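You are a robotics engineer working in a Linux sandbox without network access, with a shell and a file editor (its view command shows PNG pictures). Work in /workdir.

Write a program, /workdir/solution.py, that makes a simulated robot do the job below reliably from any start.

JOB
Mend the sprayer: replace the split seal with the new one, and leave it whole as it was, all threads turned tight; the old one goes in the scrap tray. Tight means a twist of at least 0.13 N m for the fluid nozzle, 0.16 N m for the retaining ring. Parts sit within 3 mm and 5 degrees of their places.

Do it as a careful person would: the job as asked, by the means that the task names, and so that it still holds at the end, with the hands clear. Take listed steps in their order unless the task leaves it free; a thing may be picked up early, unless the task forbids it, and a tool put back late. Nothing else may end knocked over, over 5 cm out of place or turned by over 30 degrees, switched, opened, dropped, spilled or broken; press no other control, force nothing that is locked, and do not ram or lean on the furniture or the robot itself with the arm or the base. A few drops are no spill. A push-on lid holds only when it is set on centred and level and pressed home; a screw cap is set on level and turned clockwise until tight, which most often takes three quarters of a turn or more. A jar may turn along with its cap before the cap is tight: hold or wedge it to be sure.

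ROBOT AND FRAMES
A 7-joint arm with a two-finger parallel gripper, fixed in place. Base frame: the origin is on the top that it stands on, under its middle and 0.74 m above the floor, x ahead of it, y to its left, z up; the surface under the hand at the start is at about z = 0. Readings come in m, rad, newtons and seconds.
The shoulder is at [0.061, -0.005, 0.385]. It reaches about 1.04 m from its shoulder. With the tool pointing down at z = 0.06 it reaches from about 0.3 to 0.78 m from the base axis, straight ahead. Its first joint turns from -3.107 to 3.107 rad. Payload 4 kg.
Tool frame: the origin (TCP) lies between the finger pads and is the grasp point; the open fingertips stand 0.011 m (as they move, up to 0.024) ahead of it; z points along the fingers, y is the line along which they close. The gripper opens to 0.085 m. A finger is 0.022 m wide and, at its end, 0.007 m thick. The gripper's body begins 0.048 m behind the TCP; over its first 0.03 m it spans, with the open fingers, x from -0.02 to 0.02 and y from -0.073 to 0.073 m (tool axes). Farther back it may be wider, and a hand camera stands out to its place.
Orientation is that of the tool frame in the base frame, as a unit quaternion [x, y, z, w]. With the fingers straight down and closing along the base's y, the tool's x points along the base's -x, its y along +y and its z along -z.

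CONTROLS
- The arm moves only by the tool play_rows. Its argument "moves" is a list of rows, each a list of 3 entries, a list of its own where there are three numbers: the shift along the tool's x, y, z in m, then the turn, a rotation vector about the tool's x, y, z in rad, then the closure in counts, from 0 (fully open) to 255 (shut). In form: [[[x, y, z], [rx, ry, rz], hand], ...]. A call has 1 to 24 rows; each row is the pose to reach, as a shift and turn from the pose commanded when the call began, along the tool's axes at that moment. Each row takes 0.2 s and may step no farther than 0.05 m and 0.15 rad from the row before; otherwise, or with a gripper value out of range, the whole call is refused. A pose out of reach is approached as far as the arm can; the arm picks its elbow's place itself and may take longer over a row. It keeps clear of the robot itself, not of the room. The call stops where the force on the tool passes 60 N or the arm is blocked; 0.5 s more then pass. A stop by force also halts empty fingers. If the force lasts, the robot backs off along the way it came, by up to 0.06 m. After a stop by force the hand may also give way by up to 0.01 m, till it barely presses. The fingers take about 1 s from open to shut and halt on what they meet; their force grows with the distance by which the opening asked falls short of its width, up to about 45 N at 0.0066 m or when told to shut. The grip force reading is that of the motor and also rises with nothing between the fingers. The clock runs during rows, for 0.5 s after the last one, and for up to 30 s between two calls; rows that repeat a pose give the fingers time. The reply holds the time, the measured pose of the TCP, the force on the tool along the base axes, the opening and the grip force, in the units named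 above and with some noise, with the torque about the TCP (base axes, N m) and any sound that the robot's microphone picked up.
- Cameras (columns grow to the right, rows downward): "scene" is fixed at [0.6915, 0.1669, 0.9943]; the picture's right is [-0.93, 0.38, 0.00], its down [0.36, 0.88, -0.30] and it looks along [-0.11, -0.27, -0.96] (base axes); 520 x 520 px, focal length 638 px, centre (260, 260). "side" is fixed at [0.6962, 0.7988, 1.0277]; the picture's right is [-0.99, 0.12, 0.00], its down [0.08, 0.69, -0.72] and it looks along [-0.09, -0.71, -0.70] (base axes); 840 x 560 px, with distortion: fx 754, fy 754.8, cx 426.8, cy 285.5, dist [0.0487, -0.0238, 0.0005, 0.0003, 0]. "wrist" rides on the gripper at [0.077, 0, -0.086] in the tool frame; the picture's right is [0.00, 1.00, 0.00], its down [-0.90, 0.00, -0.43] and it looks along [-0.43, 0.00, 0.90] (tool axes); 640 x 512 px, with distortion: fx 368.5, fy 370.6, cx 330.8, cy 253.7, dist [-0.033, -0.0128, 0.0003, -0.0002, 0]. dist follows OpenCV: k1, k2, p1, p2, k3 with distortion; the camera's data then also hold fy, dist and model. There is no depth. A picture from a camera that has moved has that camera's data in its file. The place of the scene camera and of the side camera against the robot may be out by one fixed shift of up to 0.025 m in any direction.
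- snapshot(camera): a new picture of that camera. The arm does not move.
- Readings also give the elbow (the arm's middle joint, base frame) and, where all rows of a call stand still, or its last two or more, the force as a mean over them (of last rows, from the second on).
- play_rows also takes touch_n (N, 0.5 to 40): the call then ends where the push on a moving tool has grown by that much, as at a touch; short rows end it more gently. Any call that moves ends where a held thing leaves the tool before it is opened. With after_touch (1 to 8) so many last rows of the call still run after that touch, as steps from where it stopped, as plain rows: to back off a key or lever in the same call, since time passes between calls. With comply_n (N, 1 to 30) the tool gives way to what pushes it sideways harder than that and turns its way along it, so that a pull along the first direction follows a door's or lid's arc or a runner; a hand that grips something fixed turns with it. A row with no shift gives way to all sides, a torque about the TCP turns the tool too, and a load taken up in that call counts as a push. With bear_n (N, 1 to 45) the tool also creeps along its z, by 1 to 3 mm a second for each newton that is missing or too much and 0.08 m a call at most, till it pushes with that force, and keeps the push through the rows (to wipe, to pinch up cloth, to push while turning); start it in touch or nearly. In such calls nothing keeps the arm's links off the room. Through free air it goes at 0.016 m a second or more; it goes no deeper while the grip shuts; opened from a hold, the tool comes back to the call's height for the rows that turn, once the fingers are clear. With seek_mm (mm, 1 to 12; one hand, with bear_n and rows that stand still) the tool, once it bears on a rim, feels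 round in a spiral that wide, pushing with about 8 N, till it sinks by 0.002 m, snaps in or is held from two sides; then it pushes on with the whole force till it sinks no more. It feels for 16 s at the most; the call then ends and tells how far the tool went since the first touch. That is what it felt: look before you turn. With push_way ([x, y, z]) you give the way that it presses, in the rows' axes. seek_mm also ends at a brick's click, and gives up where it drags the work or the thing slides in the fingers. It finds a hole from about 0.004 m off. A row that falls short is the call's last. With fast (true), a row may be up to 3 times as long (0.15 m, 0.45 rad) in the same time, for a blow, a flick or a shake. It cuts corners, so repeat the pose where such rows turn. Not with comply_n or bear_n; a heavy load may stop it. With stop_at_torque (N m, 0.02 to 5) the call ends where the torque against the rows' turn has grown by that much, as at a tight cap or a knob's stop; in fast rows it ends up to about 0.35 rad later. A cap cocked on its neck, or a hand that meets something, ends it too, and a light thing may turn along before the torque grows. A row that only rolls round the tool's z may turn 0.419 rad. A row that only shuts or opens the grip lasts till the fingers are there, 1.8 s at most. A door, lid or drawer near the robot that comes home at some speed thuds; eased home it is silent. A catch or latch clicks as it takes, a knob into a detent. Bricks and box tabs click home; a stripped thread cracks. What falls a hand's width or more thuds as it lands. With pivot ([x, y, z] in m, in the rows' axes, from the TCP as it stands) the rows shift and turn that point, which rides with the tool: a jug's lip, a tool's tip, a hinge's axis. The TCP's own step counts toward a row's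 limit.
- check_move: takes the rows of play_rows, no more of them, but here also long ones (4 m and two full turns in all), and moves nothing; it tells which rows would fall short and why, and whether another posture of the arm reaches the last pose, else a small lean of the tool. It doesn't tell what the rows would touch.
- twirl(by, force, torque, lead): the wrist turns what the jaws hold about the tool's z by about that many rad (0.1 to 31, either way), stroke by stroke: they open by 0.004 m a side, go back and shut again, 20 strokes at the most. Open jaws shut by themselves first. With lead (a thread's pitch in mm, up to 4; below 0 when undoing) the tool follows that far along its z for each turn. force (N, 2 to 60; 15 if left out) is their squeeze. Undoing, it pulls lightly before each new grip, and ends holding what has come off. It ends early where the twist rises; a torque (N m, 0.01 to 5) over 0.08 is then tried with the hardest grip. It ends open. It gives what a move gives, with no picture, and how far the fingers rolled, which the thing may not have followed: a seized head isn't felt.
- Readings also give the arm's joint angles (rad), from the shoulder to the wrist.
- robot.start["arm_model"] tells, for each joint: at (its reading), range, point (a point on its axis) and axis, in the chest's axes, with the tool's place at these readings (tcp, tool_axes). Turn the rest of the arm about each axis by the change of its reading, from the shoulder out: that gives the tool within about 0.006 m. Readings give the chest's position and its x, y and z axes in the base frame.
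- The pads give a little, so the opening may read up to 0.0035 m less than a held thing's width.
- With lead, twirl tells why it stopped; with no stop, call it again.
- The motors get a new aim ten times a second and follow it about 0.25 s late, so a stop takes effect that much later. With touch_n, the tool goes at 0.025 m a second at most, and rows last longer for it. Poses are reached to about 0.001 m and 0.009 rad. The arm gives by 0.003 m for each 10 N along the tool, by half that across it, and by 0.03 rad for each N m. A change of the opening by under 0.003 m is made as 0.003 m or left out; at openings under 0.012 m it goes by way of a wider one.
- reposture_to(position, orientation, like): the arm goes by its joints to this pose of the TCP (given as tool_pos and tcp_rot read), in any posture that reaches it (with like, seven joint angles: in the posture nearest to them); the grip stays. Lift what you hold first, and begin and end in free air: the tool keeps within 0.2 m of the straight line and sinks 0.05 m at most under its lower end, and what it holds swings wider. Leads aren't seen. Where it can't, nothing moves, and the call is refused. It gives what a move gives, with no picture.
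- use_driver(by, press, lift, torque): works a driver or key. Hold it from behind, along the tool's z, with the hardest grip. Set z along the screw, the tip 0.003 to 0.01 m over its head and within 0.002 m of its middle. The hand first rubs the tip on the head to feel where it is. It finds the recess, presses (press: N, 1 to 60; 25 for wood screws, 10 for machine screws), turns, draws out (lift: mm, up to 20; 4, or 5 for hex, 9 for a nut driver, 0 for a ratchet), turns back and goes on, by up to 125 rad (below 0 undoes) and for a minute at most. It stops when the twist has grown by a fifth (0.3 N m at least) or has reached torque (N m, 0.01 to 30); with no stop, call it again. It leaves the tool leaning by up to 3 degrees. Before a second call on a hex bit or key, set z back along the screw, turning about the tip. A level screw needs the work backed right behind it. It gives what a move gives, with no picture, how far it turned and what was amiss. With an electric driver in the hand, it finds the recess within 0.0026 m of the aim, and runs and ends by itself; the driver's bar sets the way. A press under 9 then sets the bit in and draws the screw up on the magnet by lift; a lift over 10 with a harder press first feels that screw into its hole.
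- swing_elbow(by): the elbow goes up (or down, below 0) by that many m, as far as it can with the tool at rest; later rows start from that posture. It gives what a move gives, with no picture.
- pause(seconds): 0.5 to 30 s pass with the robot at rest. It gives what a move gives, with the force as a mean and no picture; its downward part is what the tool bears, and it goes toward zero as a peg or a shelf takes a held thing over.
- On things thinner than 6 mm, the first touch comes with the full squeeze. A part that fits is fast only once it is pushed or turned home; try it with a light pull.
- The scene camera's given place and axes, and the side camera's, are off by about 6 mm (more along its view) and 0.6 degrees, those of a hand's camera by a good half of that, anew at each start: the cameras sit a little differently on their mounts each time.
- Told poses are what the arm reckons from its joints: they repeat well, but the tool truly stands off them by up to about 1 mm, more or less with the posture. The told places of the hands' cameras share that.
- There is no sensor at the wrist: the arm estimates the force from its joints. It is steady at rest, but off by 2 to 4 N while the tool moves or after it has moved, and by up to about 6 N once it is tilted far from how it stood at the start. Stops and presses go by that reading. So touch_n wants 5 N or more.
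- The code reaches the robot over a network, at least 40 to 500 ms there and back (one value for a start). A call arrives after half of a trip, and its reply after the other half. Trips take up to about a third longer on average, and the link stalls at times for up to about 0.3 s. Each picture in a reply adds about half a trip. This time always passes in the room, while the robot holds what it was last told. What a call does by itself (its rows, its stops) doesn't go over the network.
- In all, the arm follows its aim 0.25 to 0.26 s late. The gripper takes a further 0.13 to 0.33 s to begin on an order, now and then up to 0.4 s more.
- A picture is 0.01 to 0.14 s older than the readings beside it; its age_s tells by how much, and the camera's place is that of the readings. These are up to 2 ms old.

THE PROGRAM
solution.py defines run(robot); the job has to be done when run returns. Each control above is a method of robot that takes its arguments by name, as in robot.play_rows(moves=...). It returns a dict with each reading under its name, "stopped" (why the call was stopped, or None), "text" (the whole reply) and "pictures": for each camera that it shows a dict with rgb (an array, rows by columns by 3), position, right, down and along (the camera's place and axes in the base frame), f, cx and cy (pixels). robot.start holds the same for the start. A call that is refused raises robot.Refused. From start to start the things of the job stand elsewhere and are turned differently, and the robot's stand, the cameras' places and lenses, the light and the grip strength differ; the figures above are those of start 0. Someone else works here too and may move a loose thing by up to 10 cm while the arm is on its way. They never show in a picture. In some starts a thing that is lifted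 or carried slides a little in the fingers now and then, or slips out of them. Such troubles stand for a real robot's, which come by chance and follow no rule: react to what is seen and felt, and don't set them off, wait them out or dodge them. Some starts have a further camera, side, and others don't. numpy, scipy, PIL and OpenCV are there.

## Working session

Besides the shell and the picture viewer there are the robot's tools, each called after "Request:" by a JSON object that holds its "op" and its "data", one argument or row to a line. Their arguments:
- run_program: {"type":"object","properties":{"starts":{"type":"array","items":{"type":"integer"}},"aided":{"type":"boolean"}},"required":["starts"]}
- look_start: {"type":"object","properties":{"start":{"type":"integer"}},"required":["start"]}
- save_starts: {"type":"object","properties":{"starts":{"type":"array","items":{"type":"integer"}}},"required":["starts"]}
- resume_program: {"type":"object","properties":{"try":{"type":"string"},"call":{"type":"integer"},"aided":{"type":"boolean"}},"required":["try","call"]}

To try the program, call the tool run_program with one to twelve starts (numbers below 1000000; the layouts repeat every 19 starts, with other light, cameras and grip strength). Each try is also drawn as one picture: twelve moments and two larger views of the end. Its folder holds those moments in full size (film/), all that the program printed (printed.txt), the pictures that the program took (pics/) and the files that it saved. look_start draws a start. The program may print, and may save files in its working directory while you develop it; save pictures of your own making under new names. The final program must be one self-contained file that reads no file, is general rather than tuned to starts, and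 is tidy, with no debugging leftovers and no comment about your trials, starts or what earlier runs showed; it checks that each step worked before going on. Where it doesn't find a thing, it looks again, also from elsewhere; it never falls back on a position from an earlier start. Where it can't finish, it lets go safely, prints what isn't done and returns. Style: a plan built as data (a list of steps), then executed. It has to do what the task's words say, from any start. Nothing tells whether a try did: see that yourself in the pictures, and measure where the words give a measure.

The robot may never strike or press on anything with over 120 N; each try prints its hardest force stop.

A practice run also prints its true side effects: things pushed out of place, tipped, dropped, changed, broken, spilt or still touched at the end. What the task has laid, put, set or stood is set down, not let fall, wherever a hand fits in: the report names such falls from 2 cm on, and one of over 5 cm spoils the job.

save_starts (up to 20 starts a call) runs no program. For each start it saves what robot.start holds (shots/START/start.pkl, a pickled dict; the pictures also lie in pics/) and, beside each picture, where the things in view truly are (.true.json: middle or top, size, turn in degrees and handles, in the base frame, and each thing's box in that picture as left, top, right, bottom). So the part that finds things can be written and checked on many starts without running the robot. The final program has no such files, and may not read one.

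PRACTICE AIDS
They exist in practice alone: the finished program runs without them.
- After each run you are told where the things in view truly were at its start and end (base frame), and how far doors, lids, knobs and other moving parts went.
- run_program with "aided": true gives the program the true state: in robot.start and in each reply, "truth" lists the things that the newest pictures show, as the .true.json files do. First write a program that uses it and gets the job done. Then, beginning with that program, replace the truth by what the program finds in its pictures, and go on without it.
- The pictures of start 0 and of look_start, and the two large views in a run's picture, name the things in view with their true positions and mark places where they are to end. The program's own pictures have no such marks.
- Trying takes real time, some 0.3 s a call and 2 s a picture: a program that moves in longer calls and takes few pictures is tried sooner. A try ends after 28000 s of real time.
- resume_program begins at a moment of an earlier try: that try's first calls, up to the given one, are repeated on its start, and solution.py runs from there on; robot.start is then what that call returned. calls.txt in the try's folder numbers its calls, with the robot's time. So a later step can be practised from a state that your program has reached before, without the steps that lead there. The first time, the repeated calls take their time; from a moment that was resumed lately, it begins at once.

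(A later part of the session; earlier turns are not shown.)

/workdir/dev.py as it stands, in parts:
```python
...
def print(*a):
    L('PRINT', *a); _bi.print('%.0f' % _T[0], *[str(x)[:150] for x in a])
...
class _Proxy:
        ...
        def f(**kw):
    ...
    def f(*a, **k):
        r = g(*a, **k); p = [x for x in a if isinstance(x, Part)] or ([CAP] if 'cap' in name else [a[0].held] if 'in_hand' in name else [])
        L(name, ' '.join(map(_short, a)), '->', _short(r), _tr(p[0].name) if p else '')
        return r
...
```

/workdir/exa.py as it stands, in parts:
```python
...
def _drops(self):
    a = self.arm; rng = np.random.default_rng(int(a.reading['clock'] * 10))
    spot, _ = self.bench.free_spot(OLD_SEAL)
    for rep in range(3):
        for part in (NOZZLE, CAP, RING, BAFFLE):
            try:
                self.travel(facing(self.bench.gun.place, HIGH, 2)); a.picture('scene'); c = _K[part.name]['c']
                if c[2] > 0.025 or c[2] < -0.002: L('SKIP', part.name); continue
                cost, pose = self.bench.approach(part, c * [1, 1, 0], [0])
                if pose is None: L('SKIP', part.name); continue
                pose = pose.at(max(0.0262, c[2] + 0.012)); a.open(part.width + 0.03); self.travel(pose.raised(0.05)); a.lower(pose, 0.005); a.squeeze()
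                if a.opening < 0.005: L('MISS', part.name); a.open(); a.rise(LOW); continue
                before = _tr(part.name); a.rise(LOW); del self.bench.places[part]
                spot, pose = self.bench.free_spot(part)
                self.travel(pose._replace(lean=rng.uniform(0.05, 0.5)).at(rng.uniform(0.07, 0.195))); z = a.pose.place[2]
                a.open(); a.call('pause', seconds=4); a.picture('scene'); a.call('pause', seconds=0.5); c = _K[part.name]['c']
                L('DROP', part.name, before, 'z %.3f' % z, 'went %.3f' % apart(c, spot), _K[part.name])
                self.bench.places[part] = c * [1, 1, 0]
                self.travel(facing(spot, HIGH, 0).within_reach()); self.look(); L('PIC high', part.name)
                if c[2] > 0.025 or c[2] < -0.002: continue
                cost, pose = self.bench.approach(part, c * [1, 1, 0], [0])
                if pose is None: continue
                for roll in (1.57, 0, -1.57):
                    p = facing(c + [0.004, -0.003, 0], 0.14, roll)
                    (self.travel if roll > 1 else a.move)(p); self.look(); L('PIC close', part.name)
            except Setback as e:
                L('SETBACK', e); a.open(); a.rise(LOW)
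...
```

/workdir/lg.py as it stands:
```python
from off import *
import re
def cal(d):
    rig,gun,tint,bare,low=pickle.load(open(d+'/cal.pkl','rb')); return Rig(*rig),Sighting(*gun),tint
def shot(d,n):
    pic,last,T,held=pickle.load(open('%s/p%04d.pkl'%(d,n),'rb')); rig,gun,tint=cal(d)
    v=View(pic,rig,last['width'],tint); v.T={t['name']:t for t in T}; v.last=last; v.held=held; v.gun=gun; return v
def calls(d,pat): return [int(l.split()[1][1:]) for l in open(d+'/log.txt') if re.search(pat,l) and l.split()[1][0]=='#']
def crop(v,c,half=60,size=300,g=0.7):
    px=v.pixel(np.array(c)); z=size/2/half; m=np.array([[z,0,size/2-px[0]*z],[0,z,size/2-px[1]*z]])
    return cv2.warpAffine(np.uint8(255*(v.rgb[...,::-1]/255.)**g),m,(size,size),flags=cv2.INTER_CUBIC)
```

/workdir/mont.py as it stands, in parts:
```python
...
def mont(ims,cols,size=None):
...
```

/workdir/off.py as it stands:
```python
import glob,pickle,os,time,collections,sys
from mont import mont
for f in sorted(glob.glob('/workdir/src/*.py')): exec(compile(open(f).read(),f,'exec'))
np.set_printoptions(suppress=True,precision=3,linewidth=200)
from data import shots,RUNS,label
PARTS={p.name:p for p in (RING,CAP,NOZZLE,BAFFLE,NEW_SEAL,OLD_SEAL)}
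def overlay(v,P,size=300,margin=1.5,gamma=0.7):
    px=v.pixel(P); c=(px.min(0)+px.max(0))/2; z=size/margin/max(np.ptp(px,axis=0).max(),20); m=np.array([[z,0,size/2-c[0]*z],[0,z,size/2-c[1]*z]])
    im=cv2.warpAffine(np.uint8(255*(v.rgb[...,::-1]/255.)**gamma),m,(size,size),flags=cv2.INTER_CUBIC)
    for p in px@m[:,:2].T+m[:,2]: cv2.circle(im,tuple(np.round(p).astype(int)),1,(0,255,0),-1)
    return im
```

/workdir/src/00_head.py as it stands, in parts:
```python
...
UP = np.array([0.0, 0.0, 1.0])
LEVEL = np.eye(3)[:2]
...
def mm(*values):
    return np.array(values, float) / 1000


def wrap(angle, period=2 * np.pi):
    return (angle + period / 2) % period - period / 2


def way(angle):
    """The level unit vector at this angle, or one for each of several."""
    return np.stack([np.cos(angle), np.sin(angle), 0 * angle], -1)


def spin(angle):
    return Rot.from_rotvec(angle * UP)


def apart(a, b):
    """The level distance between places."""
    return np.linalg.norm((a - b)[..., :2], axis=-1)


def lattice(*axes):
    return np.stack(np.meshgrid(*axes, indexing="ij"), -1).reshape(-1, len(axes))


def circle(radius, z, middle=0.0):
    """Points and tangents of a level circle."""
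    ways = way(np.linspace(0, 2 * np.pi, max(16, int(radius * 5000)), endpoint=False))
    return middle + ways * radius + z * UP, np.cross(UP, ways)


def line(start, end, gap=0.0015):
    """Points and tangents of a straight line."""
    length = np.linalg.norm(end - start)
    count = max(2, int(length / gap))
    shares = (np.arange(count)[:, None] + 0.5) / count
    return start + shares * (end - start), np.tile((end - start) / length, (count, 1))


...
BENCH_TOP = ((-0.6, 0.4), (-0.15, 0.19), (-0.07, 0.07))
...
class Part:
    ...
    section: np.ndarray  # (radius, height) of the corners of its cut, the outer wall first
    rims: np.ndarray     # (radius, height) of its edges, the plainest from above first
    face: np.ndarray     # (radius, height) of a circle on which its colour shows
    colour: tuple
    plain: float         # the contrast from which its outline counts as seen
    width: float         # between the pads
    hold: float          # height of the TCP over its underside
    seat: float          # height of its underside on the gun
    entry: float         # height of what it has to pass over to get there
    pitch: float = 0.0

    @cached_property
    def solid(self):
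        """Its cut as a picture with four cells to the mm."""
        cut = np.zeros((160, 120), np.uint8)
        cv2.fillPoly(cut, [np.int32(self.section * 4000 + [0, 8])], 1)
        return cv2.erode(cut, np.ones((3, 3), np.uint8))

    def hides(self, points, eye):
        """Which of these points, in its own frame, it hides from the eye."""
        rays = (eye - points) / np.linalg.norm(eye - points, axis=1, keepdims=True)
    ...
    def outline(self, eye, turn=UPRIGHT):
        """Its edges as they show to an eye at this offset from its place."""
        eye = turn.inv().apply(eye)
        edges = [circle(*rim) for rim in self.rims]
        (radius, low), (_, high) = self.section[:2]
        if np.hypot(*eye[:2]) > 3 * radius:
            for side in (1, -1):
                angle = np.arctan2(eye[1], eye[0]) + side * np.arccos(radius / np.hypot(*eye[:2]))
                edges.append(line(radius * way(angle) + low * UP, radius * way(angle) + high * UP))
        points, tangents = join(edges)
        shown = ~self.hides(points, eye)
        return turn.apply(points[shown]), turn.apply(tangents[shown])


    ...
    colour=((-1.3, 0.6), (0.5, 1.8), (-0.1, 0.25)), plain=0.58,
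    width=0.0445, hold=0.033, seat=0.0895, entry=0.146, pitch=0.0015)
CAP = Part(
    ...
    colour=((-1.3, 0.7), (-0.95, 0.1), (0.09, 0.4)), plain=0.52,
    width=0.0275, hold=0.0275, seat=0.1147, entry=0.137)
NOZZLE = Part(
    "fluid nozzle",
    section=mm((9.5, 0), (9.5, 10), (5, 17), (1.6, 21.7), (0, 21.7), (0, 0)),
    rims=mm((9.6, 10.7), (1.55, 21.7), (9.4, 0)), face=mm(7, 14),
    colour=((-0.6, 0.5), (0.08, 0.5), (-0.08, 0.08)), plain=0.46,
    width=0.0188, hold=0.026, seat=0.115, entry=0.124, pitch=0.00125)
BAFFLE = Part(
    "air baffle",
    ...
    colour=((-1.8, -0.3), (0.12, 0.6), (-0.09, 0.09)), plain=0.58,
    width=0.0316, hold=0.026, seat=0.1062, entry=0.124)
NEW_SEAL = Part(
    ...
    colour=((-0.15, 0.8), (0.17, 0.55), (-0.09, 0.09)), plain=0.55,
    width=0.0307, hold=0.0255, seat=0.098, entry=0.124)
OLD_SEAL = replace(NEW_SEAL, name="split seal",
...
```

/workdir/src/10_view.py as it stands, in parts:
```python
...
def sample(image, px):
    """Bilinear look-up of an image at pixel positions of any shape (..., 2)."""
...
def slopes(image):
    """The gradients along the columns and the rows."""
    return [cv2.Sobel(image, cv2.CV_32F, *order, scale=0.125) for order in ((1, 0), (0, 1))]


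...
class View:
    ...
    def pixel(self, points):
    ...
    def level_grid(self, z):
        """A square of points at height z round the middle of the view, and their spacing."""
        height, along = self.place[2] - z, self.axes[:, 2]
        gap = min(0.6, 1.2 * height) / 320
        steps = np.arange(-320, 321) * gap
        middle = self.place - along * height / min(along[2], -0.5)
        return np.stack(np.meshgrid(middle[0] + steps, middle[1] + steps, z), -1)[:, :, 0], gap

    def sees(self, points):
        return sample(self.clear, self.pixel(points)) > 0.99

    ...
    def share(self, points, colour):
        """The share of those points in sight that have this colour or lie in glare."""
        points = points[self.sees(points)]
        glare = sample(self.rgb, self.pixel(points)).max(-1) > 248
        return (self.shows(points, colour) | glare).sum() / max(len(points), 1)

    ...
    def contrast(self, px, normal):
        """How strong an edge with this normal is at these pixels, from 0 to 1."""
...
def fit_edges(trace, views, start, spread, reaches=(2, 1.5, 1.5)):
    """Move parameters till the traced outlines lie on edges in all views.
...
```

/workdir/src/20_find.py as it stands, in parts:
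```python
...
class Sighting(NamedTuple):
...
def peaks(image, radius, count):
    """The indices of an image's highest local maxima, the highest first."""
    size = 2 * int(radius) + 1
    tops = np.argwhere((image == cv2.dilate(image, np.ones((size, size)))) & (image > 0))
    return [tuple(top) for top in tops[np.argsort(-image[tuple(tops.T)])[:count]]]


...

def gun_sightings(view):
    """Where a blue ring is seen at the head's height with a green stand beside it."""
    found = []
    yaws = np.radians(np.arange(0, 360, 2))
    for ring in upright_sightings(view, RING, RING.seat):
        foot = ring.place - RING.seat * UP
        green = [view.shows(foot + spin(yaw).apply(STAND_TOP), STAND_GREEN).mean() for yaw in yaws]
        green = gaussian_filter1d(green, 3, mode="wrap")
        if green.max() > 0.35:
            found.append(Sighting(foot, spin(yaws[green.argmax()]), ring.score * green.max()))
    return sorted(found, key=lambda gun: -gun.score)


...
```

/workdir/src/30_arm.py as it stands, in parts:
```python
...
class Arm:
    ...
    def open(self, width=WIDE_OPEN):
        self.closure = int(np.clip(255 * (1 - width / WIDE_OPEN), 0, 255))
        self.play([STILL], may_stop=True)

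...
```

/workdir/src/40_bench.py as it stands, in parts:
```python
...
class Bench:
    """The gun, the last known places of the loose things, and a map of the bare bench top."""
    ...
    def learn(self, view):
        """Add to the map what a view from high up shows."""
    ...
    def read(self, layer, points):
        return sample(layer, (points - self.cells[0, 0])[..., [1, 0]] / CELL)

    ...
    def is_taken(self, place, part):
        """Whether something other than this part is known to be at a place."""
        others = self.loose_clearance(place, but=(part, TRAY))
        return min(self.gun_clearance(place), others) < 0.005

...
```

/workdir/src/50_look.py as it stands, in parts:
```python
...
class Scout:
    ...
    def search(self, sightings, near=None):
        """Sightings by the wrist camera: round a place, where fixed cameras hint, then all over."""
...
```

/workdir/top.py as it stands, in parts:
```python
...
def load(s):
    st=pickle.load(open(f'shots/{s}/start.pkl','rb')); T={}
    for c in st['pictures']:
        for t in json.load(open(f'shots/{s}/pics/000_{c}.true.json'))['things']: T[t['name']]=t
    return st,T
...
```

```bash
cd /workdir && cat mont.py && grep -H "DROP" runs/016_*/log.txt | sed -e 's/runs\/016_//; s/\/log.txt//' | python3 -c "
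import sys,re
for l in sys.stdin:
    m=re.search(r'^(\w+):.*#(\d+) DROP (.*?) \(.*z (\S+) went (\S+) .*centre.: (\[.*?\]).*yaw.: (\S+),.*tilt.: (\d+)',l)
    print(m.groups() if m else l[:300])
"
cat > f1.py <<'E'
from lg import *
ims=[]
for s in (1,4,5,6,10,11):
    d='runs/016_start%d'%s
    L=[l for l in open(d+'/log.txt') if 'PIC close' in l]
    for l in L[1::3]:
        n=int(l.split()[1][1:]); name=l.split('PIC close')[1].strip()
        v=shot(d,n); t=v.T.get(name)
        if t is None or t['tilt']<20: continue
        im=crop(v,t['centre'],60,200); cv2.putText(im,'%d #%d t%d y%d'%(s,n,t['tilt'],t['yaw']),(2,12),0,0.45,(0,0,255),1); ims.append(im)
print(len(ims))
while len(ims)%7: ims.append(ims[0]*0)
cv2.imwrite('v/f1.png',np.vstack([np.hstack(ims[i:i+7]) for i in range(0,len(ims),7)]))
E
python f1.py
```

```text
import sys,cv2,numpy as np
def mont(ims,cols,size=None):
    if size: ims=[cv2.resize(i,size,interpolation=cv2.INTER_AREA if i.shape[1]>size[0] else cv2.INTER_CUBIC) for i in ims]
    h=max(i.shape[0] for i in ims);w=max(i.shape[1] for i in ims)
    rows=(len(ims)+cols-1)//cols
    o=np.zeros((rows*h,cols*w,3),np.uint8)
    for k,i in enumerate(ims):
        o[k//cols*h:k//cols*h+i.shape[0],k%cols*w:k%cols*w+i.shape[1]]=i
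    return o
('start1', '164', 'fluid nozzle', '0.085', '0.018', '[0.411, -0.284, 0.008]', '-156.0', '127')
('start1', '194', 'air cap', '0.085', '0.045', '[0.375, -0.249, 0.016]', '-51.0', '0')
('start1', '224', 'retaining ring', '0.087', '0.120', '[0.6, 0.0, 0.017]', '-79.0', '180')
('start1', '256', 'air baffle', '0.126', '0.025', '[0.469, 0.022, 0.005]', '90.0', '180')
('start1', '301', 'air cap', '0.099', '0.109', '[0.418, -0.144, 0.014]', '-140.0', '99')
('start1', '324', 'retaining ring', '0.137', '0.018', '[0.354, -0.231, 0.017]', '38.0', '180')
('start1', '354', 'air baffle', '0.142', '0.009', '[0.489, 0.003, 0.005]', '84.0', '180')
('start1', '388', 'retaining ring', '0.133', '0.134', '[0.431, -0.319, 0.017]', '41.0', '0')
('start1', '417', 'air baffle', '0.084', '0.003', '[0.483, -0.001, 0.005]', '79.0', '180')
('start10', '165', 'fluid nozzle', '0.084', '0.061', '[0.293, 0.331, 0.01]', '-34.0', '90')
('start10', '195', 'air cap', '0.112', '0.100', '[0.473, 0.149, 0.014]', '57.0', '99')
('start10', '226', 'retaining ring', '0.149', '0.003', '[0.402, 0.078, 0.023]', '-81.0', '90')
('start10', '256', 'air baffle', '0.109', '0.014', '[0.392, 0.349, 0.005]', '-46.0', '180')
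('start10', '285', 'fluid nozzle', '0.162', '0.005', '[0.303, 0.324, 0.008]', '-26.0', '127')
('start10', '317', 'air cap', '0.073', '0.033', '[0.484, 0.347, 0.016]', '162.0', '0')
('start11', '166', 'fluid nozzle', '0.176', '0.118', '[0.556, -0.55, 0.01]', '-144.0', '90')
('start11', '196', 'retaining ring', '0.084', '0.103', '[0.326, -0.532, 0.017]', '144.0', '180')
('start11', '228', 'air baffle', '0.109', '0.003', '[0.277, -0.44, 0.005]', '-24.0', '0')
('start11', '261', 'air cap', '0.176', '0.054', '[0.252, -0.343, 0.016]', '-89.0', '0')
('start11', '292', 'retaining ring', '0.090', '0.111', '[0.466, -0.53, 0.017]', '-11.0', '0')
('start11', '320', 'air baffle', '0.157', '0.009', '[0.287, -0.435, 0.016]', '-29.0', '90')
('start11', '353', 'air cap', '0.184', '0.006', '[0.385, -0.463, 0.016]', '-19.0', '0')
('start11', '382', 'retaining ring', '0.177', '0.061', '[0.249, -0.354, 0.017]', '-25.0', '0')
('start11', '413', 'air baffle', '0.146', '0.002', '[0.278, -0.459, 0.016]', '-65.0', '90')
('start4', '176', 'fluid nozzle', '0.187', '0.038', '[0.516, -0.091, 0.01]', '69.0', '90')
('start4', '219', 'retaining ring', '0.074', '0.073', '[0.752, -0.093, 0.017]', '112.0', '180')
('start4', '238', 'air baffle', '0.188', '0.009', '[0.669, 0.142, 0.005]', '155.0', '0')
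('start4', '269', 'fluid nozzle', '0.113', '0.030', '[0.509, -0.086, 0.01]', '79.0', '90')
('start4', '299', 'air cap', '0.173', '0.103', '[0.74, -0.146, 0.014]', '57.0', '99')
('start4', '320', 'air baffle', '0.157', '0.002', '[0.661, 0.138, 0.005]', '145.0', '0')
('start4', '349', 'fluid nozzle', '0.111', '0.024', '[0.604, -0.124, 0.011]', '61.0', '0')
('start5', '184', 'fluid nozzle', '0.128', '0.005', '[0.645, -0.221, 0.011]', '120.0', '0')
('start5', '214', 'air cap', '0.130', '0.132', '[0.691, -0.118, 0.014]', '-6.0', '99')
('start5', '244', 'retaining ring', '0.087', '0.112', '[0.652, -0.403, 0.017]', '22.0', '180')
('start5', '264', 'air baffle', '0.186', '0.002', '[0.559, -0.342, 0.005]', '172.0', '0')
('start5', '294', 'fluid nozzle', '0.178', '0.042', '[0.6, -0.113, 0.01]', '72.0', '90')
('start5', '323', 'air cap', '0.192', '0.150', '[0.788, -0.246, 0.016]', '-8.0', '180')
('start5', '343', 'air baffle', '0.091', '0.005', '[0.565, -0.342, 0.005]', '169.0', '0')
('start5', '374', 'fluid nozzle', '0.083', '0.002', '[0.558, -0.101, 0.008]', '54.0', '127')
('start5', '408', 'air baffle', '0.092', '0.026', '[0.586, -0.341, 0.005]', '163.0', '0')
('start6', '165', 'fluid nozzle', '0.144', '0.120', '[0.489, -0.17, 0.011]', '-55.0', '0')
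('start6', '196', 'air cap', '0.117', '0.222', '[0.799, -0.043, 0.014]', '-80.0', '99')
('start6', '217', 'retaining ring', '0.090', '0.099', '[0.676, -0.106, 0.017]', '167.0', '180')
('start6', '247', 'air baffle', '0.089', '0.003', '[0.583, -0.08, 0.005]', '38.0', '0')
('start6', '277', 'fluid nozzle', '0.119', '0.001', '[0.48, -0.121, 0.008]', '-146.0', '127')
('start6', '309', 'retaining ring', '0.184', '0.338', '[0.738, -0.088, 0.017]', '174.0', '180')
('start6', '339', 'air baffle', '0.153', '0.011', '[0.589, -0.073, 0.005]', '-129.0', '180')
('start6', '369', 'fluid nozzle', '0.174', '0.124', '[0.601, -0.146, 0.008]', '-154.0', '127')
('start6', '402', 'retaining ring', '0.191', '0.109', '[0.583, -0.157, 0.017]', '-47.0', '0')
('start6', '433', 'air baffle', '0.149', '0.011', '[0.491, -0.123, 0.005]', '-88.0', '180')
25
```

View /workdir/v/f1.png

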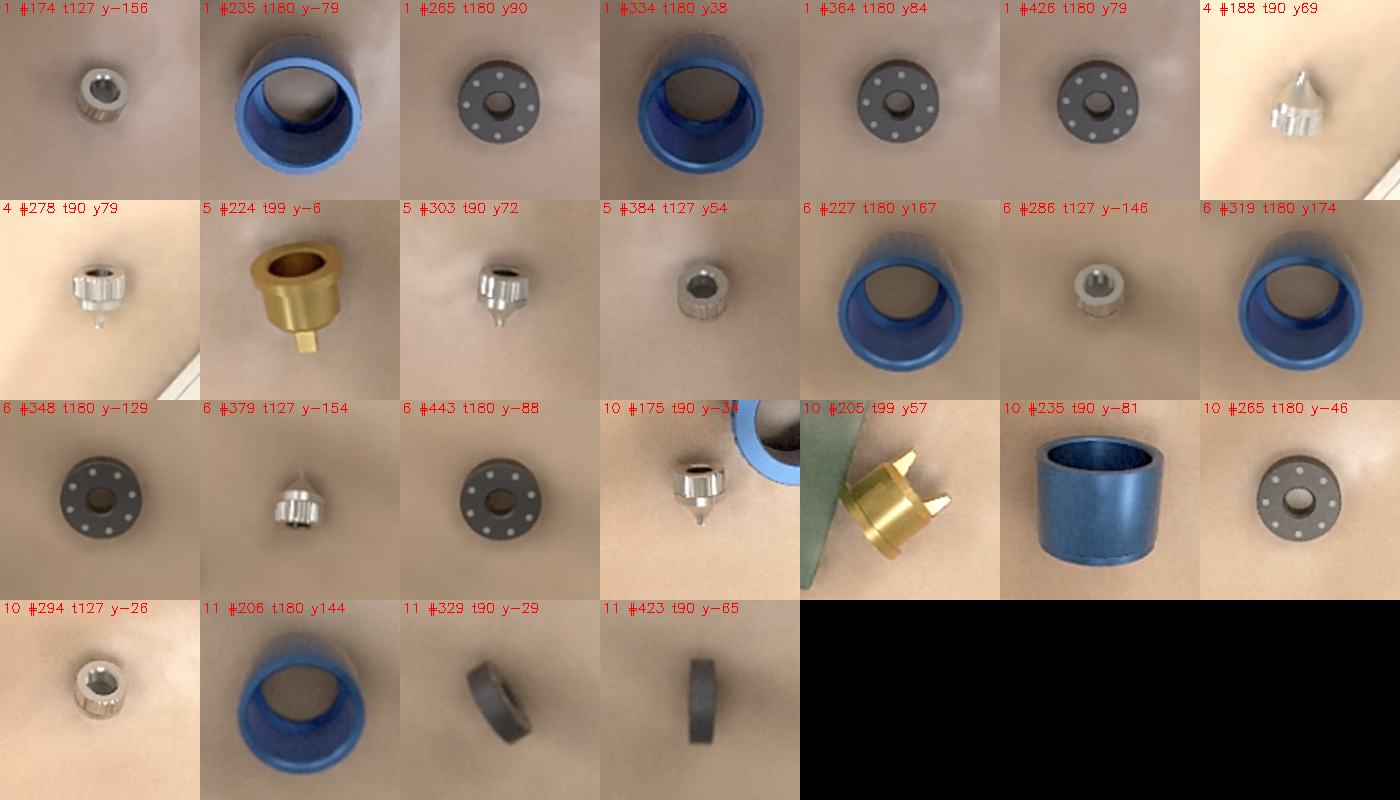

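```bash
cd /workdir && cp -r src src_016 && python - <<'E'
import re
p='src/00_head.py'; s=open(p).read()
s=s.replace('''    entry: float         # height of what it has to pass over to get there
    pitch: float = 0.0
''','''    entry: float         # height of what it has to pass over to get there
    rests: tuple         # (tilt in degrees, height of its place) of the other ways it can lie
    pitch: float = 0.0
    tight: float = 0.0   # the twist in N m that its thread has to bear
''')
s=s.replace('''        (radius, low), (_, high) = self.section[:2]
        if np.hypot(*eye[:2]) > 3 * radius:
            for side in (1, -1):
                angle = np.arctan2(eye[1], eye[0]) + side * np.arccos(radius / np.hypot(*eye[:2]))
                edges.append(line(radius * way(angle) + low * UP, radius * way(angle) + high * UP))
''','''        for (r0, z0), (r1, z1) in zip(self.section, self.section[1:]):
            flare = r0 + (r1 - r0) * (eye[2] - z0) / (z1 - z0) if z1 > z0 else np.inf
            for side in (1, -1) if abs(flare) < 0.5 * np.hypot(*eye[:2]) else ():
                out = way(np.arctan2(eye[1], eye[0]) + side * np.arccos(flare / np.hypot(*eye[:2])))
                edges.append(line(r0 * out + z0 * UP, r1 * out + z1 * UP))
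''')
s=s.replace("width=0.0445, hold=0.033, seat=0.0895, entry=0.146, pitch=0.0015)","width=0.0445, hold=0.033, seat=0.0904, entry=0.146,\n    rests=((90, 0.0213), (180, 0.0324)), pitch=0.0015, tight=0.16)")
s=s.replace("width=0.0275, hold=0.0275, seat=0.1147, entry=0.137)","width=0.0275, hold=0.0275, seat=0.1147, entry=0.137,\n    rests=((99, 0.0168), (124, 0.0222), (180, 0.0308)))")
s=s.replace("width=0.0188, hold=0.026, seat=0.115, entry=0.124, pitch=0.00125)","width=0.0188, hold=0.026, seat=0.115, entry=0.124,\n    rests=((90, 0.0095), (127, 0.0138)), pitch=0.00125, tight=0.13)")
s=s.replace("section=mm((9.5, 0), (9.5, 10), (5, 17), (1.6, 21.7), (0, 21.7), (0, 0)),","section=mm((9.5, 0), (9.5, 10), (5, 17), (1.6, 21.7), (0, 21.7), (0, 9), (5.3, 9), (5.3, 0)),")
s=s.replace("seat=0.1062, entry=0.124)","seat=0.1062, entry=0.124, rests=((90, 0.016),))")
s=s.replace("seat=0.098, entry=0.124)","seat=0.098, entry=0.124, rests=((90, 0.0154),))")
open(p,'w').write(s)
E
cat > f2.py <<'E'
from lg import *
# overlay of the section on fallen nozzles at a fitted pose
def close_sets():
    for s in (1,4,5,6,10,11):
        d='runs/016_start%d'%s
        L=[l for l in open(d+'/log.txt') if 'PIC ' in l]
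        for i,l in enumerate(L):
            if 'PIC high' in l:
                name=l.split('PIC high')[1].strip(); n=int(l.split()[1][1:])
                cl=[int(x.split()[1][1:]) for x in L[i+1:i+4] if 'close '+name in x]
                yield d,name,n,cl
if __name__=='__main__':
    ims=[]
    for d,name,n,cl in close_sets():
        if name!='fluid nozzle' or len(cl)<3: continue
        for c in cl:
            v=shot(d,c); t=v.T.get(name)
            if t is None or t['tilt']!=90: continue
            ims.append(crop(v,t['centre'],30,330))
    cv2.imwrite('v/f1.png',mont(ims[:12],4))
E
python f2.py
```

```text
(no output)
```

View /workdir/v/f1.png

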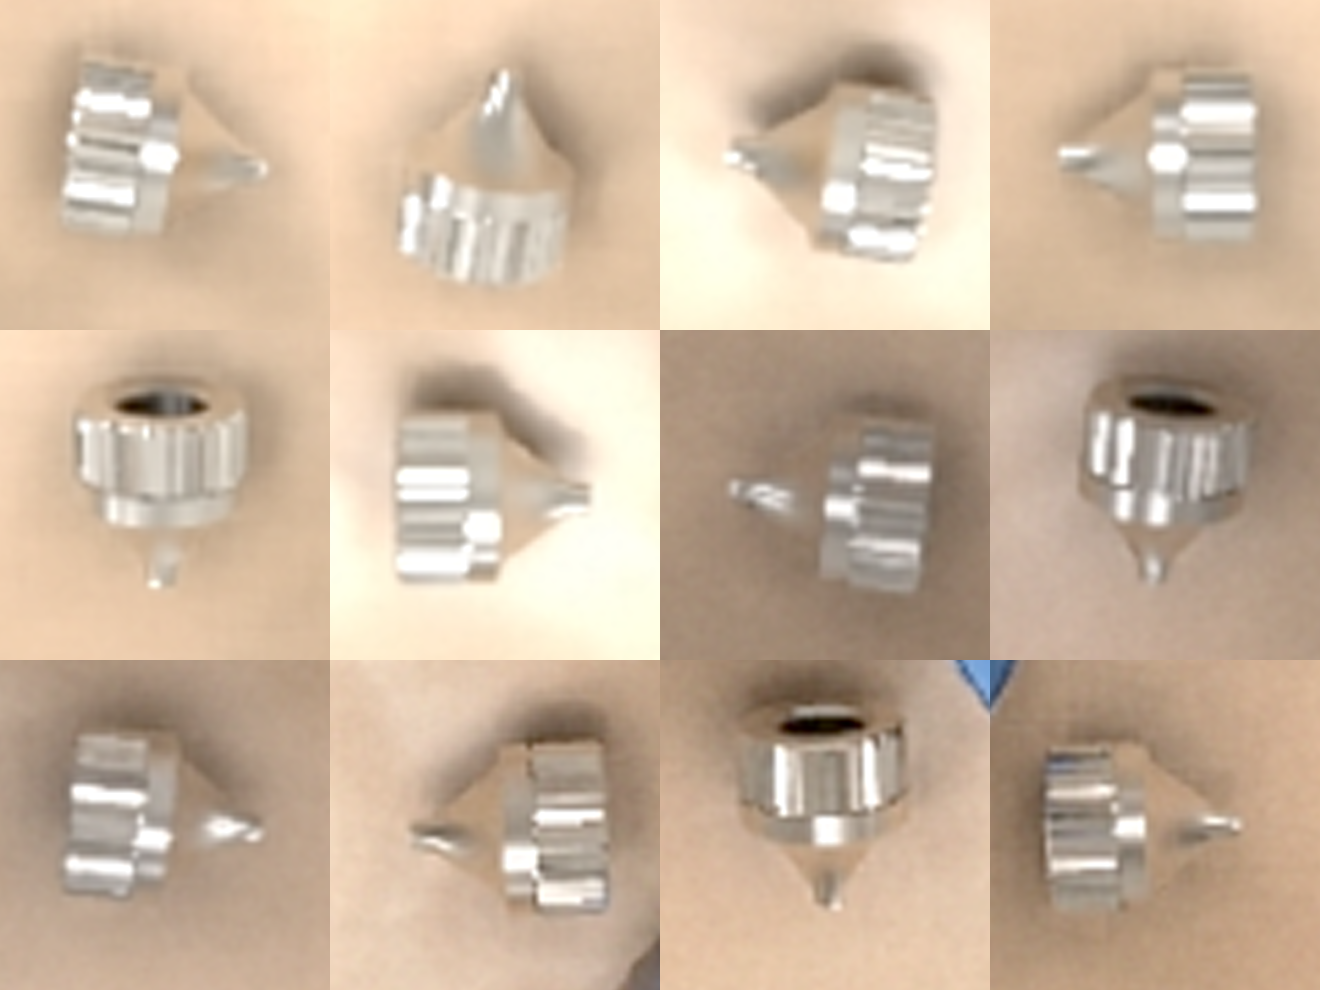

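```bash
cd /workdir && python - <<'E'
p='src/00_head.py'; s=open(p).read()
s=s.replace("section=mm((9.5, 0), (9.5, 10), (5, 17), (1.6, 21.7), (0, 21.7), (0, 9), (5.3, 9), (5.3, 0)),","section=mm((9.6, 0), (9.6, 7.5), (9.4, 10.7), (3.6, 17.3), (1.4, 21.7), (0, 21.7), (0, 9),\n               (5.2, 9), (5.2, 0)),")
open(p,'w').write(s)
p='src/20_find.py'; s=open(p).read()
s=s.replace('''def gun_sightings(view):''','''def lump_sightings(view, part, z):
    """Where something of about the part's size and colour lies at height z, in whatever way."""
    radius = part.section[:, 0].max()
    grid, gap = view.level_grid(z + radius)
    edgy = np.linalg.norm(np.dstack(slopes(sample(view.log, view.pixel(grid)))), axis=-1)
    edgy = np.minimum(edgy / gap, 100) * view.sees(grid)
    near, round_it = (cv2.GaussianBlur(edgy, (0, 0), size * radius / gap) for size in (0.7, 1.6))
    lumps = near - round_it
    found = [Sighting(grid[top] - radius * UP, score=lumps[top])
             for top in peaks(lumps, 2 * radius / gap, 40) if lumps[top] > 4]
    return [lump for lump in found
            if view.share(circle(radius + 0.018, radius, lump.place)[0], BENCH_TOP) > 0.55
            and view.share(circle(radius * 0.7, radius, lump.place)[0], part.colour) > 0.1]


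def fit_lying(views, part, foot):
    """How a part lies near this foot: the place under the middle of its wall, and its turn."""
    model = replace(part, rims=part.section[part.section[:, 0] > 0])
    waist = part.section[1, 1] / 2 * UP
    steps = np.arange(-0.007, 0.0071, 0.001)

    def fit(tilt, height, yaw, foot, refine):
        turn = Rot.from_euler("ZY", [yaw, tilt])
        offset = height * UP - turn.apply(waist) * [1, 1, 0]
        outlines = [model.outline(view.place - foot - offset, turn) for view in views]
        if refine:
            def trace(at):
                return [view.trace(foot + at[:2] @ LEVEL + spin(at[2]).apply(points + offset),
                                   spin(at[2]).apply(tangents))
                        for view, (points, tangents) in zip(views, outlines)]

            at, scores = fit_edges(trace, views, np.zeros(3), [0.002, 0.002, 0.1], (3, 2, 1.5))
            return np.mean(scores), tilt, height, yaw + at[2], foot + at[:2] @ LEVEL
        feet = foot + lattice(steps, steps) @ LEVEL
        scores = sum(view.contrast(*view.trace(feet[:, None] + offset + points[::2], tangents[::2]))
                     .mean(1) for view, (points, tangents) in zip(views, outlines))
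        return scores.max(), tilt, height, yaw, feet[scores.argmax()]

    fits = []
    for tilt, height in ((0, 0.0), *part.rests):
        yaws = np.radians(np.arange(0, 360, 12 if tilt % 180 else 360))
        rough = sorted((fit(np.radians(tilt), height, yaw, foot, False) for yaw in yaws), reverse=True, key=lambda f: f[0])
        fits += [fit(*f[1:], True) for f in rough[:3]]
    return sorted(fits, key=lambda f: -f[0])


def gun_sightings(view):''')
open(p,'w').write(s)
E
cat > f3.py <<'E'
from f2 import *
for d,name,n,cl in close_sets():
    part=PARTS[name]; v=shot(d,n); t=v.T.get(name)
    if t is None: print(d,name,'not in high view'); continue
    c=np.array(t['centre'])
    if c[2]<0: continue
    B=Bench(v.gun); B.learn(v)
    B.places={PARTS[k]:np.array(x['centre'])*[1,1,0] for k,x in v.T.items() if k in PARTS and k!=name and x['centre'][2]<0.03}
    ls=[l for l in lump_sightings(v,part,0) if not B.is_taken(l.place,part)]
    ds=[apart(l.place,c) for l in ls]; k=int(np.argmin(ds)) if ls else -1
    out='%s %-14s t%3d y%4d | high n%d rank %d d %.1f s %.0f others %s'%(d[-7:],name,t['tilt'],t['yaw'],len(ls),k,1000*ds[k] if ls else -1,ls[k].score if ls else 0,[int(l.score) for j,l in enumerate(ls) if j!=k][:3])
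    if len(cl)==3:
        vs=[shot(d,x) for x in cl]; tt=vs[1].T.get(name,t); c=np.array(tt['centre'])
        near=[min(lump_sightings(w,part,0),key=lambda l:apart(l.place,c),default=None) for w in vs]
        near=[l.place for l in near if l and apart(l.place,c)<0.025]
        if near:
            foot=np.mean(near,0); t0=time.time(); F=fit_lying(vs,part,foot); b=F[0]
            other=[f for f in F if f[1]!=b[1] or abs(wrap(f[3]-b[3]))>0.5]
            out+=' | close %d d%.1f -> t%3d y%4d s%.2f next t%d %.2f shift %.1f (%.0fs) %s'%(len(near),1000*apart(foot,c),np.degrees(b[1]),np.degrees(wrap(b[3])),b[0],np.degrees(other[0][1]),other[0][0],1000*apart(b[4],foot),time.time()-t0,'' if abs(np.degrees(b[1])-tt['tilt'])<3 else 'WRONG')
        else: out+=' | no close lump'
    print(out,flush=True)
E
timeout 570 python f3.py
```

```text
_start1 fluid nozzle   t127 y-156 | high n8 rank 0 d 2.3 s 38 others [27, 27, 25] | close 3 d3.1 -> t127 y 122 s0.57 next t0 0.46 shift 1.6 (1s) 
_start1 air cap        t  0 y -51 | high n2 rank 0 d 0.8 s 35 others [21] | close 3 d1.1 -> t  0 y   0 s0.66 next t99 0.41 shift 1.6 (2s) 
_start1 retaining ring t180 y -79 | high n1 rank 0 d 3.2 s 37 others [] | close 3 d1.5 -> t180 y   0 s0.73 next t0 0.53 shift 1.6 (1s) 
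_start1 air baffle     t180 y  90 | high n4 rank 0 d 2.7 s 39 others [32, 18, 12] | close 3 d3.5 -> t  0 y   0 s0.79 next t90 0.39 shift 3.9 (1s) WRONG
_start1 air cap        t 99 y-140 | high n1 rank 0 d 73.8 s 22 others []
_start1 retaining ring t180 y  38 | high n1 rank 0 d 4.1 s 32 others [] | close 2 d2.0 -> t180 y   0 s0.71 next t0 0.52 shift 1.9 (1s) 
_start1 air baffle     t180 y  84 | high n4 rank 0 d 2.6 s 37 others [30, 19, 10] | close 3 d3.5 -> t  0 y   0 s0.79 next t90 0.39 shift 3.7 (1s) WRONG
_start1 retaining ring t  0 y  41 | high n1 rank 0 d 11.1 s 35 others [] | close 3 d2.0 -> t  0 y  -4 s0.77 next t180 0.53 shift 2.2 (1s) 
_start1 air baffle     t180 y  79 | high n4 rank 0 d 2.3 s 37 others [31, 19, 10] | close 3 d3.3 -> t  0 y   0 s0.80 next t90 0.40 shift 3.7 (1s) WRONG
_start4 fluid nozzle   t 90 y  69 | high n17 rank 0 d 3.5 s 39 others [38, 32, 31] | close 3 d1.8 -> t 90 y -20 s0.40 next t0 0.40 shift 5.6 (1s) 
_start4 retaining ring t180 y 112 | high n10 rank 0 d 4.8 s 33 others [26, 24, 23]
_start4 air baffle     t  0 y 155 | high n18 rank 0 d 1.3 s 38 others [33, 31, 30] | close 3 d3.4 -> t  0 y   0 s0.79 next t90 0.37 shift 3.4 (1s) 
_start4 fluid nozzle   t 90 y  79 | high n17 rank 1 d 6.0 s 36 others [39, 32, 32] | close 3 d4.4 -> t 90 y 170 s0.44 next t0 0.41 shift 2.7 (1s) 
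_start4 air cap        t 99 y  57 | high n18 rank 1 d 2.4 s 33 others [35, 30, 29]
_start4 air baffle     t  0 y 145 | high n18 rank 0 d 2.3 s 38 others [32, 30, 27] | close 3 d4.4 -> t  0 y   0 s0.79 next t90 0.37 shift 3.9 (1s) 
_start4 fluid nozzle   t  0 y  61 | high n21 rank 7 d 4.1 s 31 others [37, 34, 32] | close 3 d2.8 -> t  0 y   0 s0.54 next t127 0.42 shift 2.1 (1s) 
_start5 fluid nozzle   t  0 y 120 | high n7 rank 0 d 1.6 s 33 others [24, 20, 19] | close 3 d2.1 -> t  0 y   0 s0.61 next t127 0.45 shift 1.4 (1s) 
_start5 air cap        t 99 y  -6 | high n1 rank 0 d 5.4 s 37 others [] | close 3 d6.0 -> t 99 y 176 s0.59 next t0 0.46 shift 0.2 (2s) 
_start5 retaining ring t180 y  22 | high n1 rank 0 d 1.0 s 37 others []
_start5 air baffle     t  0 y 172 | high n1 rank 0 d 3.0 s 37 others [] | close 3 d4.5 -> t  0 y   0 s0.79 next t90 0.37 shift 4.2 (1s) 
_start5 fluid nozzle   t 90 y  72 | high n7 rank 0 d 4.9 s 41 others [30, 23, 22] | close 3 d5.2 -> t 90 y 160 s0.45 next t0 0.43 shift 2.1 (1s) 
_start5 air cap        t180 y  -8 | high n1 rank 0 d 13.4 s 22 others []
_start5 air baffle     t  0 y 169 | high n2 rank 0 d 4.0 s 36 others [25] | close 3 d4.4 -> t  0 y   0 s0.79 next t90 0.37 shift 4.1 (1s) 
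_start5 fluid nozzle   t127 y  54 | high n5 rank 0 d 7.2 s 39 others [22, 21, 14] | close 3 d4.8 -> t127 y 171 s0.52 next t0 0.47 shift 1.0 (1s) 
_start5 air baffle     t  0 y 163 | high n2 rank 0 d 4.3 s 35 others [25] | close 3 d4.4 -> t  0 y   0 s0.78 next t90 0.39 shift 3.6 (1s) 
_start6 fluid nozzle   t  0 y -55 | high n5 rank 0 d 0.2 s 36 others [26, 25, 25] | close 3 d3.8 -> t  0 y   0 s0.55 next t127 0.42 shift 3.6 (1s) 
_start6 air cap        t 99 y -80 | high n1 rank 0 d 387.1 s 26 others []
_start6 retaining ring t180 y 167 | high n1 rank 0 d 2.8 s 32 others [] | close 3 d2.3 -> t180 y   0 s0.72 next t0 0.52 shift 2.3 (1s) 
_start6 air baffle     t  0 y  38 | high n5 rank 0 d 1.5 s 37 others [17, 12, 11] | close 3 d2.1 -> t  0 y   0 s0.78 next t90 0.37 shift 1.6 (1s) 
_start6 fluid nozzle   t127 y-146 | high n8 rank 0 d 5.3 s 37 others [31, 23, 21] | close 3 d4.4 -> t127 y 167 s0.53 next t0 0.43 shift 1.7 (1s) 
_start6 retaining ring t180 y 174 | high n1 rank 0 d 810.6 s 21 others [] | close 3 d3.0 -> t180 y   0 s0.73 next t0 0.52 shift 3.7 (1s) 
_start6 air baffle     t180 y-129 | high n4 rank 0 d 2.5 s 38 others [13, 11, 9] | close 3 d3.2 -> t  0 y   0 s0.78 next t90 0.37 shift 2.3 (0s) WRONG
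_start6 fluid nozzle   t127 y-154 | high n8 rank 0 d 5.7 s 41 others [30, 23, 22] | close 3 d2.6 -> t127 y -20 s0.54 next t0 0.46 shift 2.5 (1s) 
_start6 retaining ring t  0 y -47 | high n2 rank 0 d 2.4 s 35 others [9] | close 3 d2.4 -> t  0 y  -1 s0.76 next t180 0.51 shift 2.3 (1s) 
_start6 air baffle     t180 y -88 | high n3 rank 0 d 2.6 s 36 others [10, 8] | close 3 d1.6 -> t  0 y   0 s0.78 next t90 0.40 shift 1.4 (0s) WRONG
start10 fluid nozzle   t 90 y -34 | high n5 rank 0 d 4.5 s 29 others [25, 25, 19] | close 3 d5.6 -> t 90 y-126 s0.47 next t0 0.46 shift 3.4 (1s) 
start10 air cap        t 99 y  57 | high n4 rank 0 d 2.8 s 32 others [20, 11, 10] | close 3 d2.8 -> t 99 y -34 s0.52 next t124 0.43 shift 4.4 (2s) 
start10 retaining ring t 90 y -81 | high n2 rank 0 d 4.8 s 39 others [10] | close 3 d5.7 -> t 90 y-170 s0.76 next t90 0.71 shift 6.4 (1s) 
start10 air baffle     t180 y -46 | high n5 rank 0 d 2.6 s 37 others [33, 15, 13] | close 3 d3.4 -> t  0 y   0 s0.80 next t90 0.38 shift 2.8 (1s) WRONG
start10 fluid nozzle   t127 y -26 | high n9 rank 0 d 5.0 s 40 others [28, 28, 19] | close 3 d5.7 -> t127 y-137 s0.58 next t0 0.47 shift 1.9 (1s) 
start10 air cap        t  0 y 162 | high n2 rank 0 d 6.4 s 39 others [24] | close 3 d3.7 -> t  0 y   0 s0.71 next t99 0.43 shift 3.6 (2s) 
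start11 fluid nozzle   t 90 y-144 | high n6 rank 0 d 3.7 s 38 others [27, 21, 21]
start11 retaining ring t180 y 144 | high n1 rank 0 d 3.5 s 34 others [] | close 3 d1.8 -> t180 y   0 s0.69 next t0 0.52 shift 2.1 (1s) 
start11 air baffle     t  0 y -24 | high n3 rank 0 d 2.4 s 36 others [19, 14] | close 3 d2.3 -> t  0 y   0 s0.74 next t90 0.37 shift 2.0 (1s) 
start11 air cap        t  0 y -89 | high n1 rank 0 d 1.9 s 37 others [] | close 3 d1.6 -> t  0 y   0 s0.65 next t124 0.41 shift 1.6 (2s) 
start11 retaining ring t  0 y -11 | high n1 rank 0 d 1.6 s 37 others [] | close 3 d2.0 -> t  0 y   0 s0.75 next t180 0.51 shift 1.9 (1s) 
start11 air baffle     t 90 y -29 | high n3 rank 0 d 2.0 s 34 others [18, 14] | close 3 d0.0 -> t 90 y  61 s0.72 next t90 0.72 shift 0.8 (1s) 
start11 air cap        t  0 y -19 | high n2 rank 0 d 2.4 s 36 others [24] | close 3 d0.9 -> t  0 y   0 s0.65 next t99 0.42 shift 1.4 (2s) 
start11 retaining ring t  0 y -25 | high n2 rank 0 d 4.5 s 30 others [15] | close 3 d0.9 -> t  0 y   0 s0.73 next t180 0.49 shift 1.2 (1s) 
start11 air baffle     t 90 y -65 | high n3 rank 0 d 1.5 s 35 others [14, 12] | close 3 d1.6 -> t 90 y-155 s0.73 next t90 0.73 shift 1.7 (1s) 
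```

```bash
cd /workdir && python - <<'E'
p='src/20_find.py'; s=open(p).read()
a=s.index("    near, round_it = "); b=s.index("    return [lump for lump in found")
s=s[:a]+'''    size = 0.8 * radius / gap
    (xx, xy), (_, yy) = (slopes(slope) for slope in slopes(cv2.GaussianBlur(edgy, (0, 0), size)))
    lumps = -(xx + yy + np.hypot(xx - yy, 2 * xy)) * size ** 2
    found = [Sighting(grid[top] - radius * UP, score=lumps[top])
             for top in peaks(lumps, 2 * radius / gap, 40) if lumps[top] > 10]
'''+s[b:]
open(p,'w').write(s)
E
cat > f4.py <<'E'
from f2 import *
ims=[]
for d,name,n,cl in close_sets():
    part=PARTS[name]; v=shot(d,n); t=v.T.get(name)
    if t is None: continue
    c=np.array(t['centre'])
    if c[2]<0: continue
    B=Bench(v.gun); _,_,_,B.bare,B.low=pickle.load(open(d+'/cal.pkl','rb')); B.learn(v)
    B.places={PARTS[k]:np.array(x['centre'])*[1,1,0] for k,x in v.T.items() if k in PARTS and k!=name and x['centre'][2]<0.03}
    ls=[l for l in lump_sightings(v,part,0) if not B.is_taken(l.place,part) and B.read(B.to_tall,l.place)>0]
    ds=[apart(l.place,c) for l in ls]; k=int(np.argmin(ds)) if ls else -1
    print('%s %-14s t%3d y%4d | high n%d rank %d d %.1f s %.0f others %s'%(d[-7:],name,t['tilt'],t['yaw'],len(ls),k,1000*ds[k] if ls else -1,ls[k].score if ls else 0,[int(l.score) for j,l in enumerate(ls) if j!=k][:5]))
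    if k!=0 or ds[k]>0.012 or len(ls)>4:
        im=v.rgb[...,::-1].copy()
        for l in ls: cv2.circle(im,tuple(int(x) for x in v.pixel(l.place+0.01*UP)),16,(0,0,255),2)
        cv2.circle(im,tuple(int(x) for x in v.pixel(c)),24,(0,255,0),2); cv2.putText(im,d[-7:]+name,(2,22),0,0.8,(0,0,255),2); ims.append(im)
cv2.imwrite('v/f1.png',mont(ims[:9],3,(480,384)))
E
python f4.py | awk '$0!~/n[12] rank 0 d [0-9]\./'
```

```text
Traceback (most recent call last):
  File "/workdir/f4.py", line 10, in <module>
    ls=[l for l in lump_sightings(v,part,0) if not B.is_taken(l.place,part) and B.read(B.to_tall,l.place)>0]
                   ~~~~~~~~~~~~~~^^^^^^^^^^
  File "/workdir/src/20_find.py", line 64, in lump_sightings
    (xx, xy), (_, yy) = (slopes(slope) for slope in slopes(cv2.GaussianBlur(edgy, (0, 0), size)))
                                                    ~~~~~~^^^^^^^^^^^^^^^^^^^^^^^^^^^^^^^^^^^^^^
  File "/workdir/src/10_view.py", line 17, in slopes
    return [cv2.Sobel(image, cv2.CV_32F, *order, scale=0.125) for order in ((1, 0), (0, 1))]
            ~~~~~~~~~^^^^^^^^^^^^^^^^^^^^^^^^^^^^^^^^^^^^^^^^
cv2.error: OpenCV(4.12.0) /io/opencv/modules/imgproc/src/filter.simd.hpp:3096: error: (-213:The function/feature is not implemented) Unsupported combination of buffer format (=6), and destination format (=5) in function 'getLinearColumnFilter'
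```

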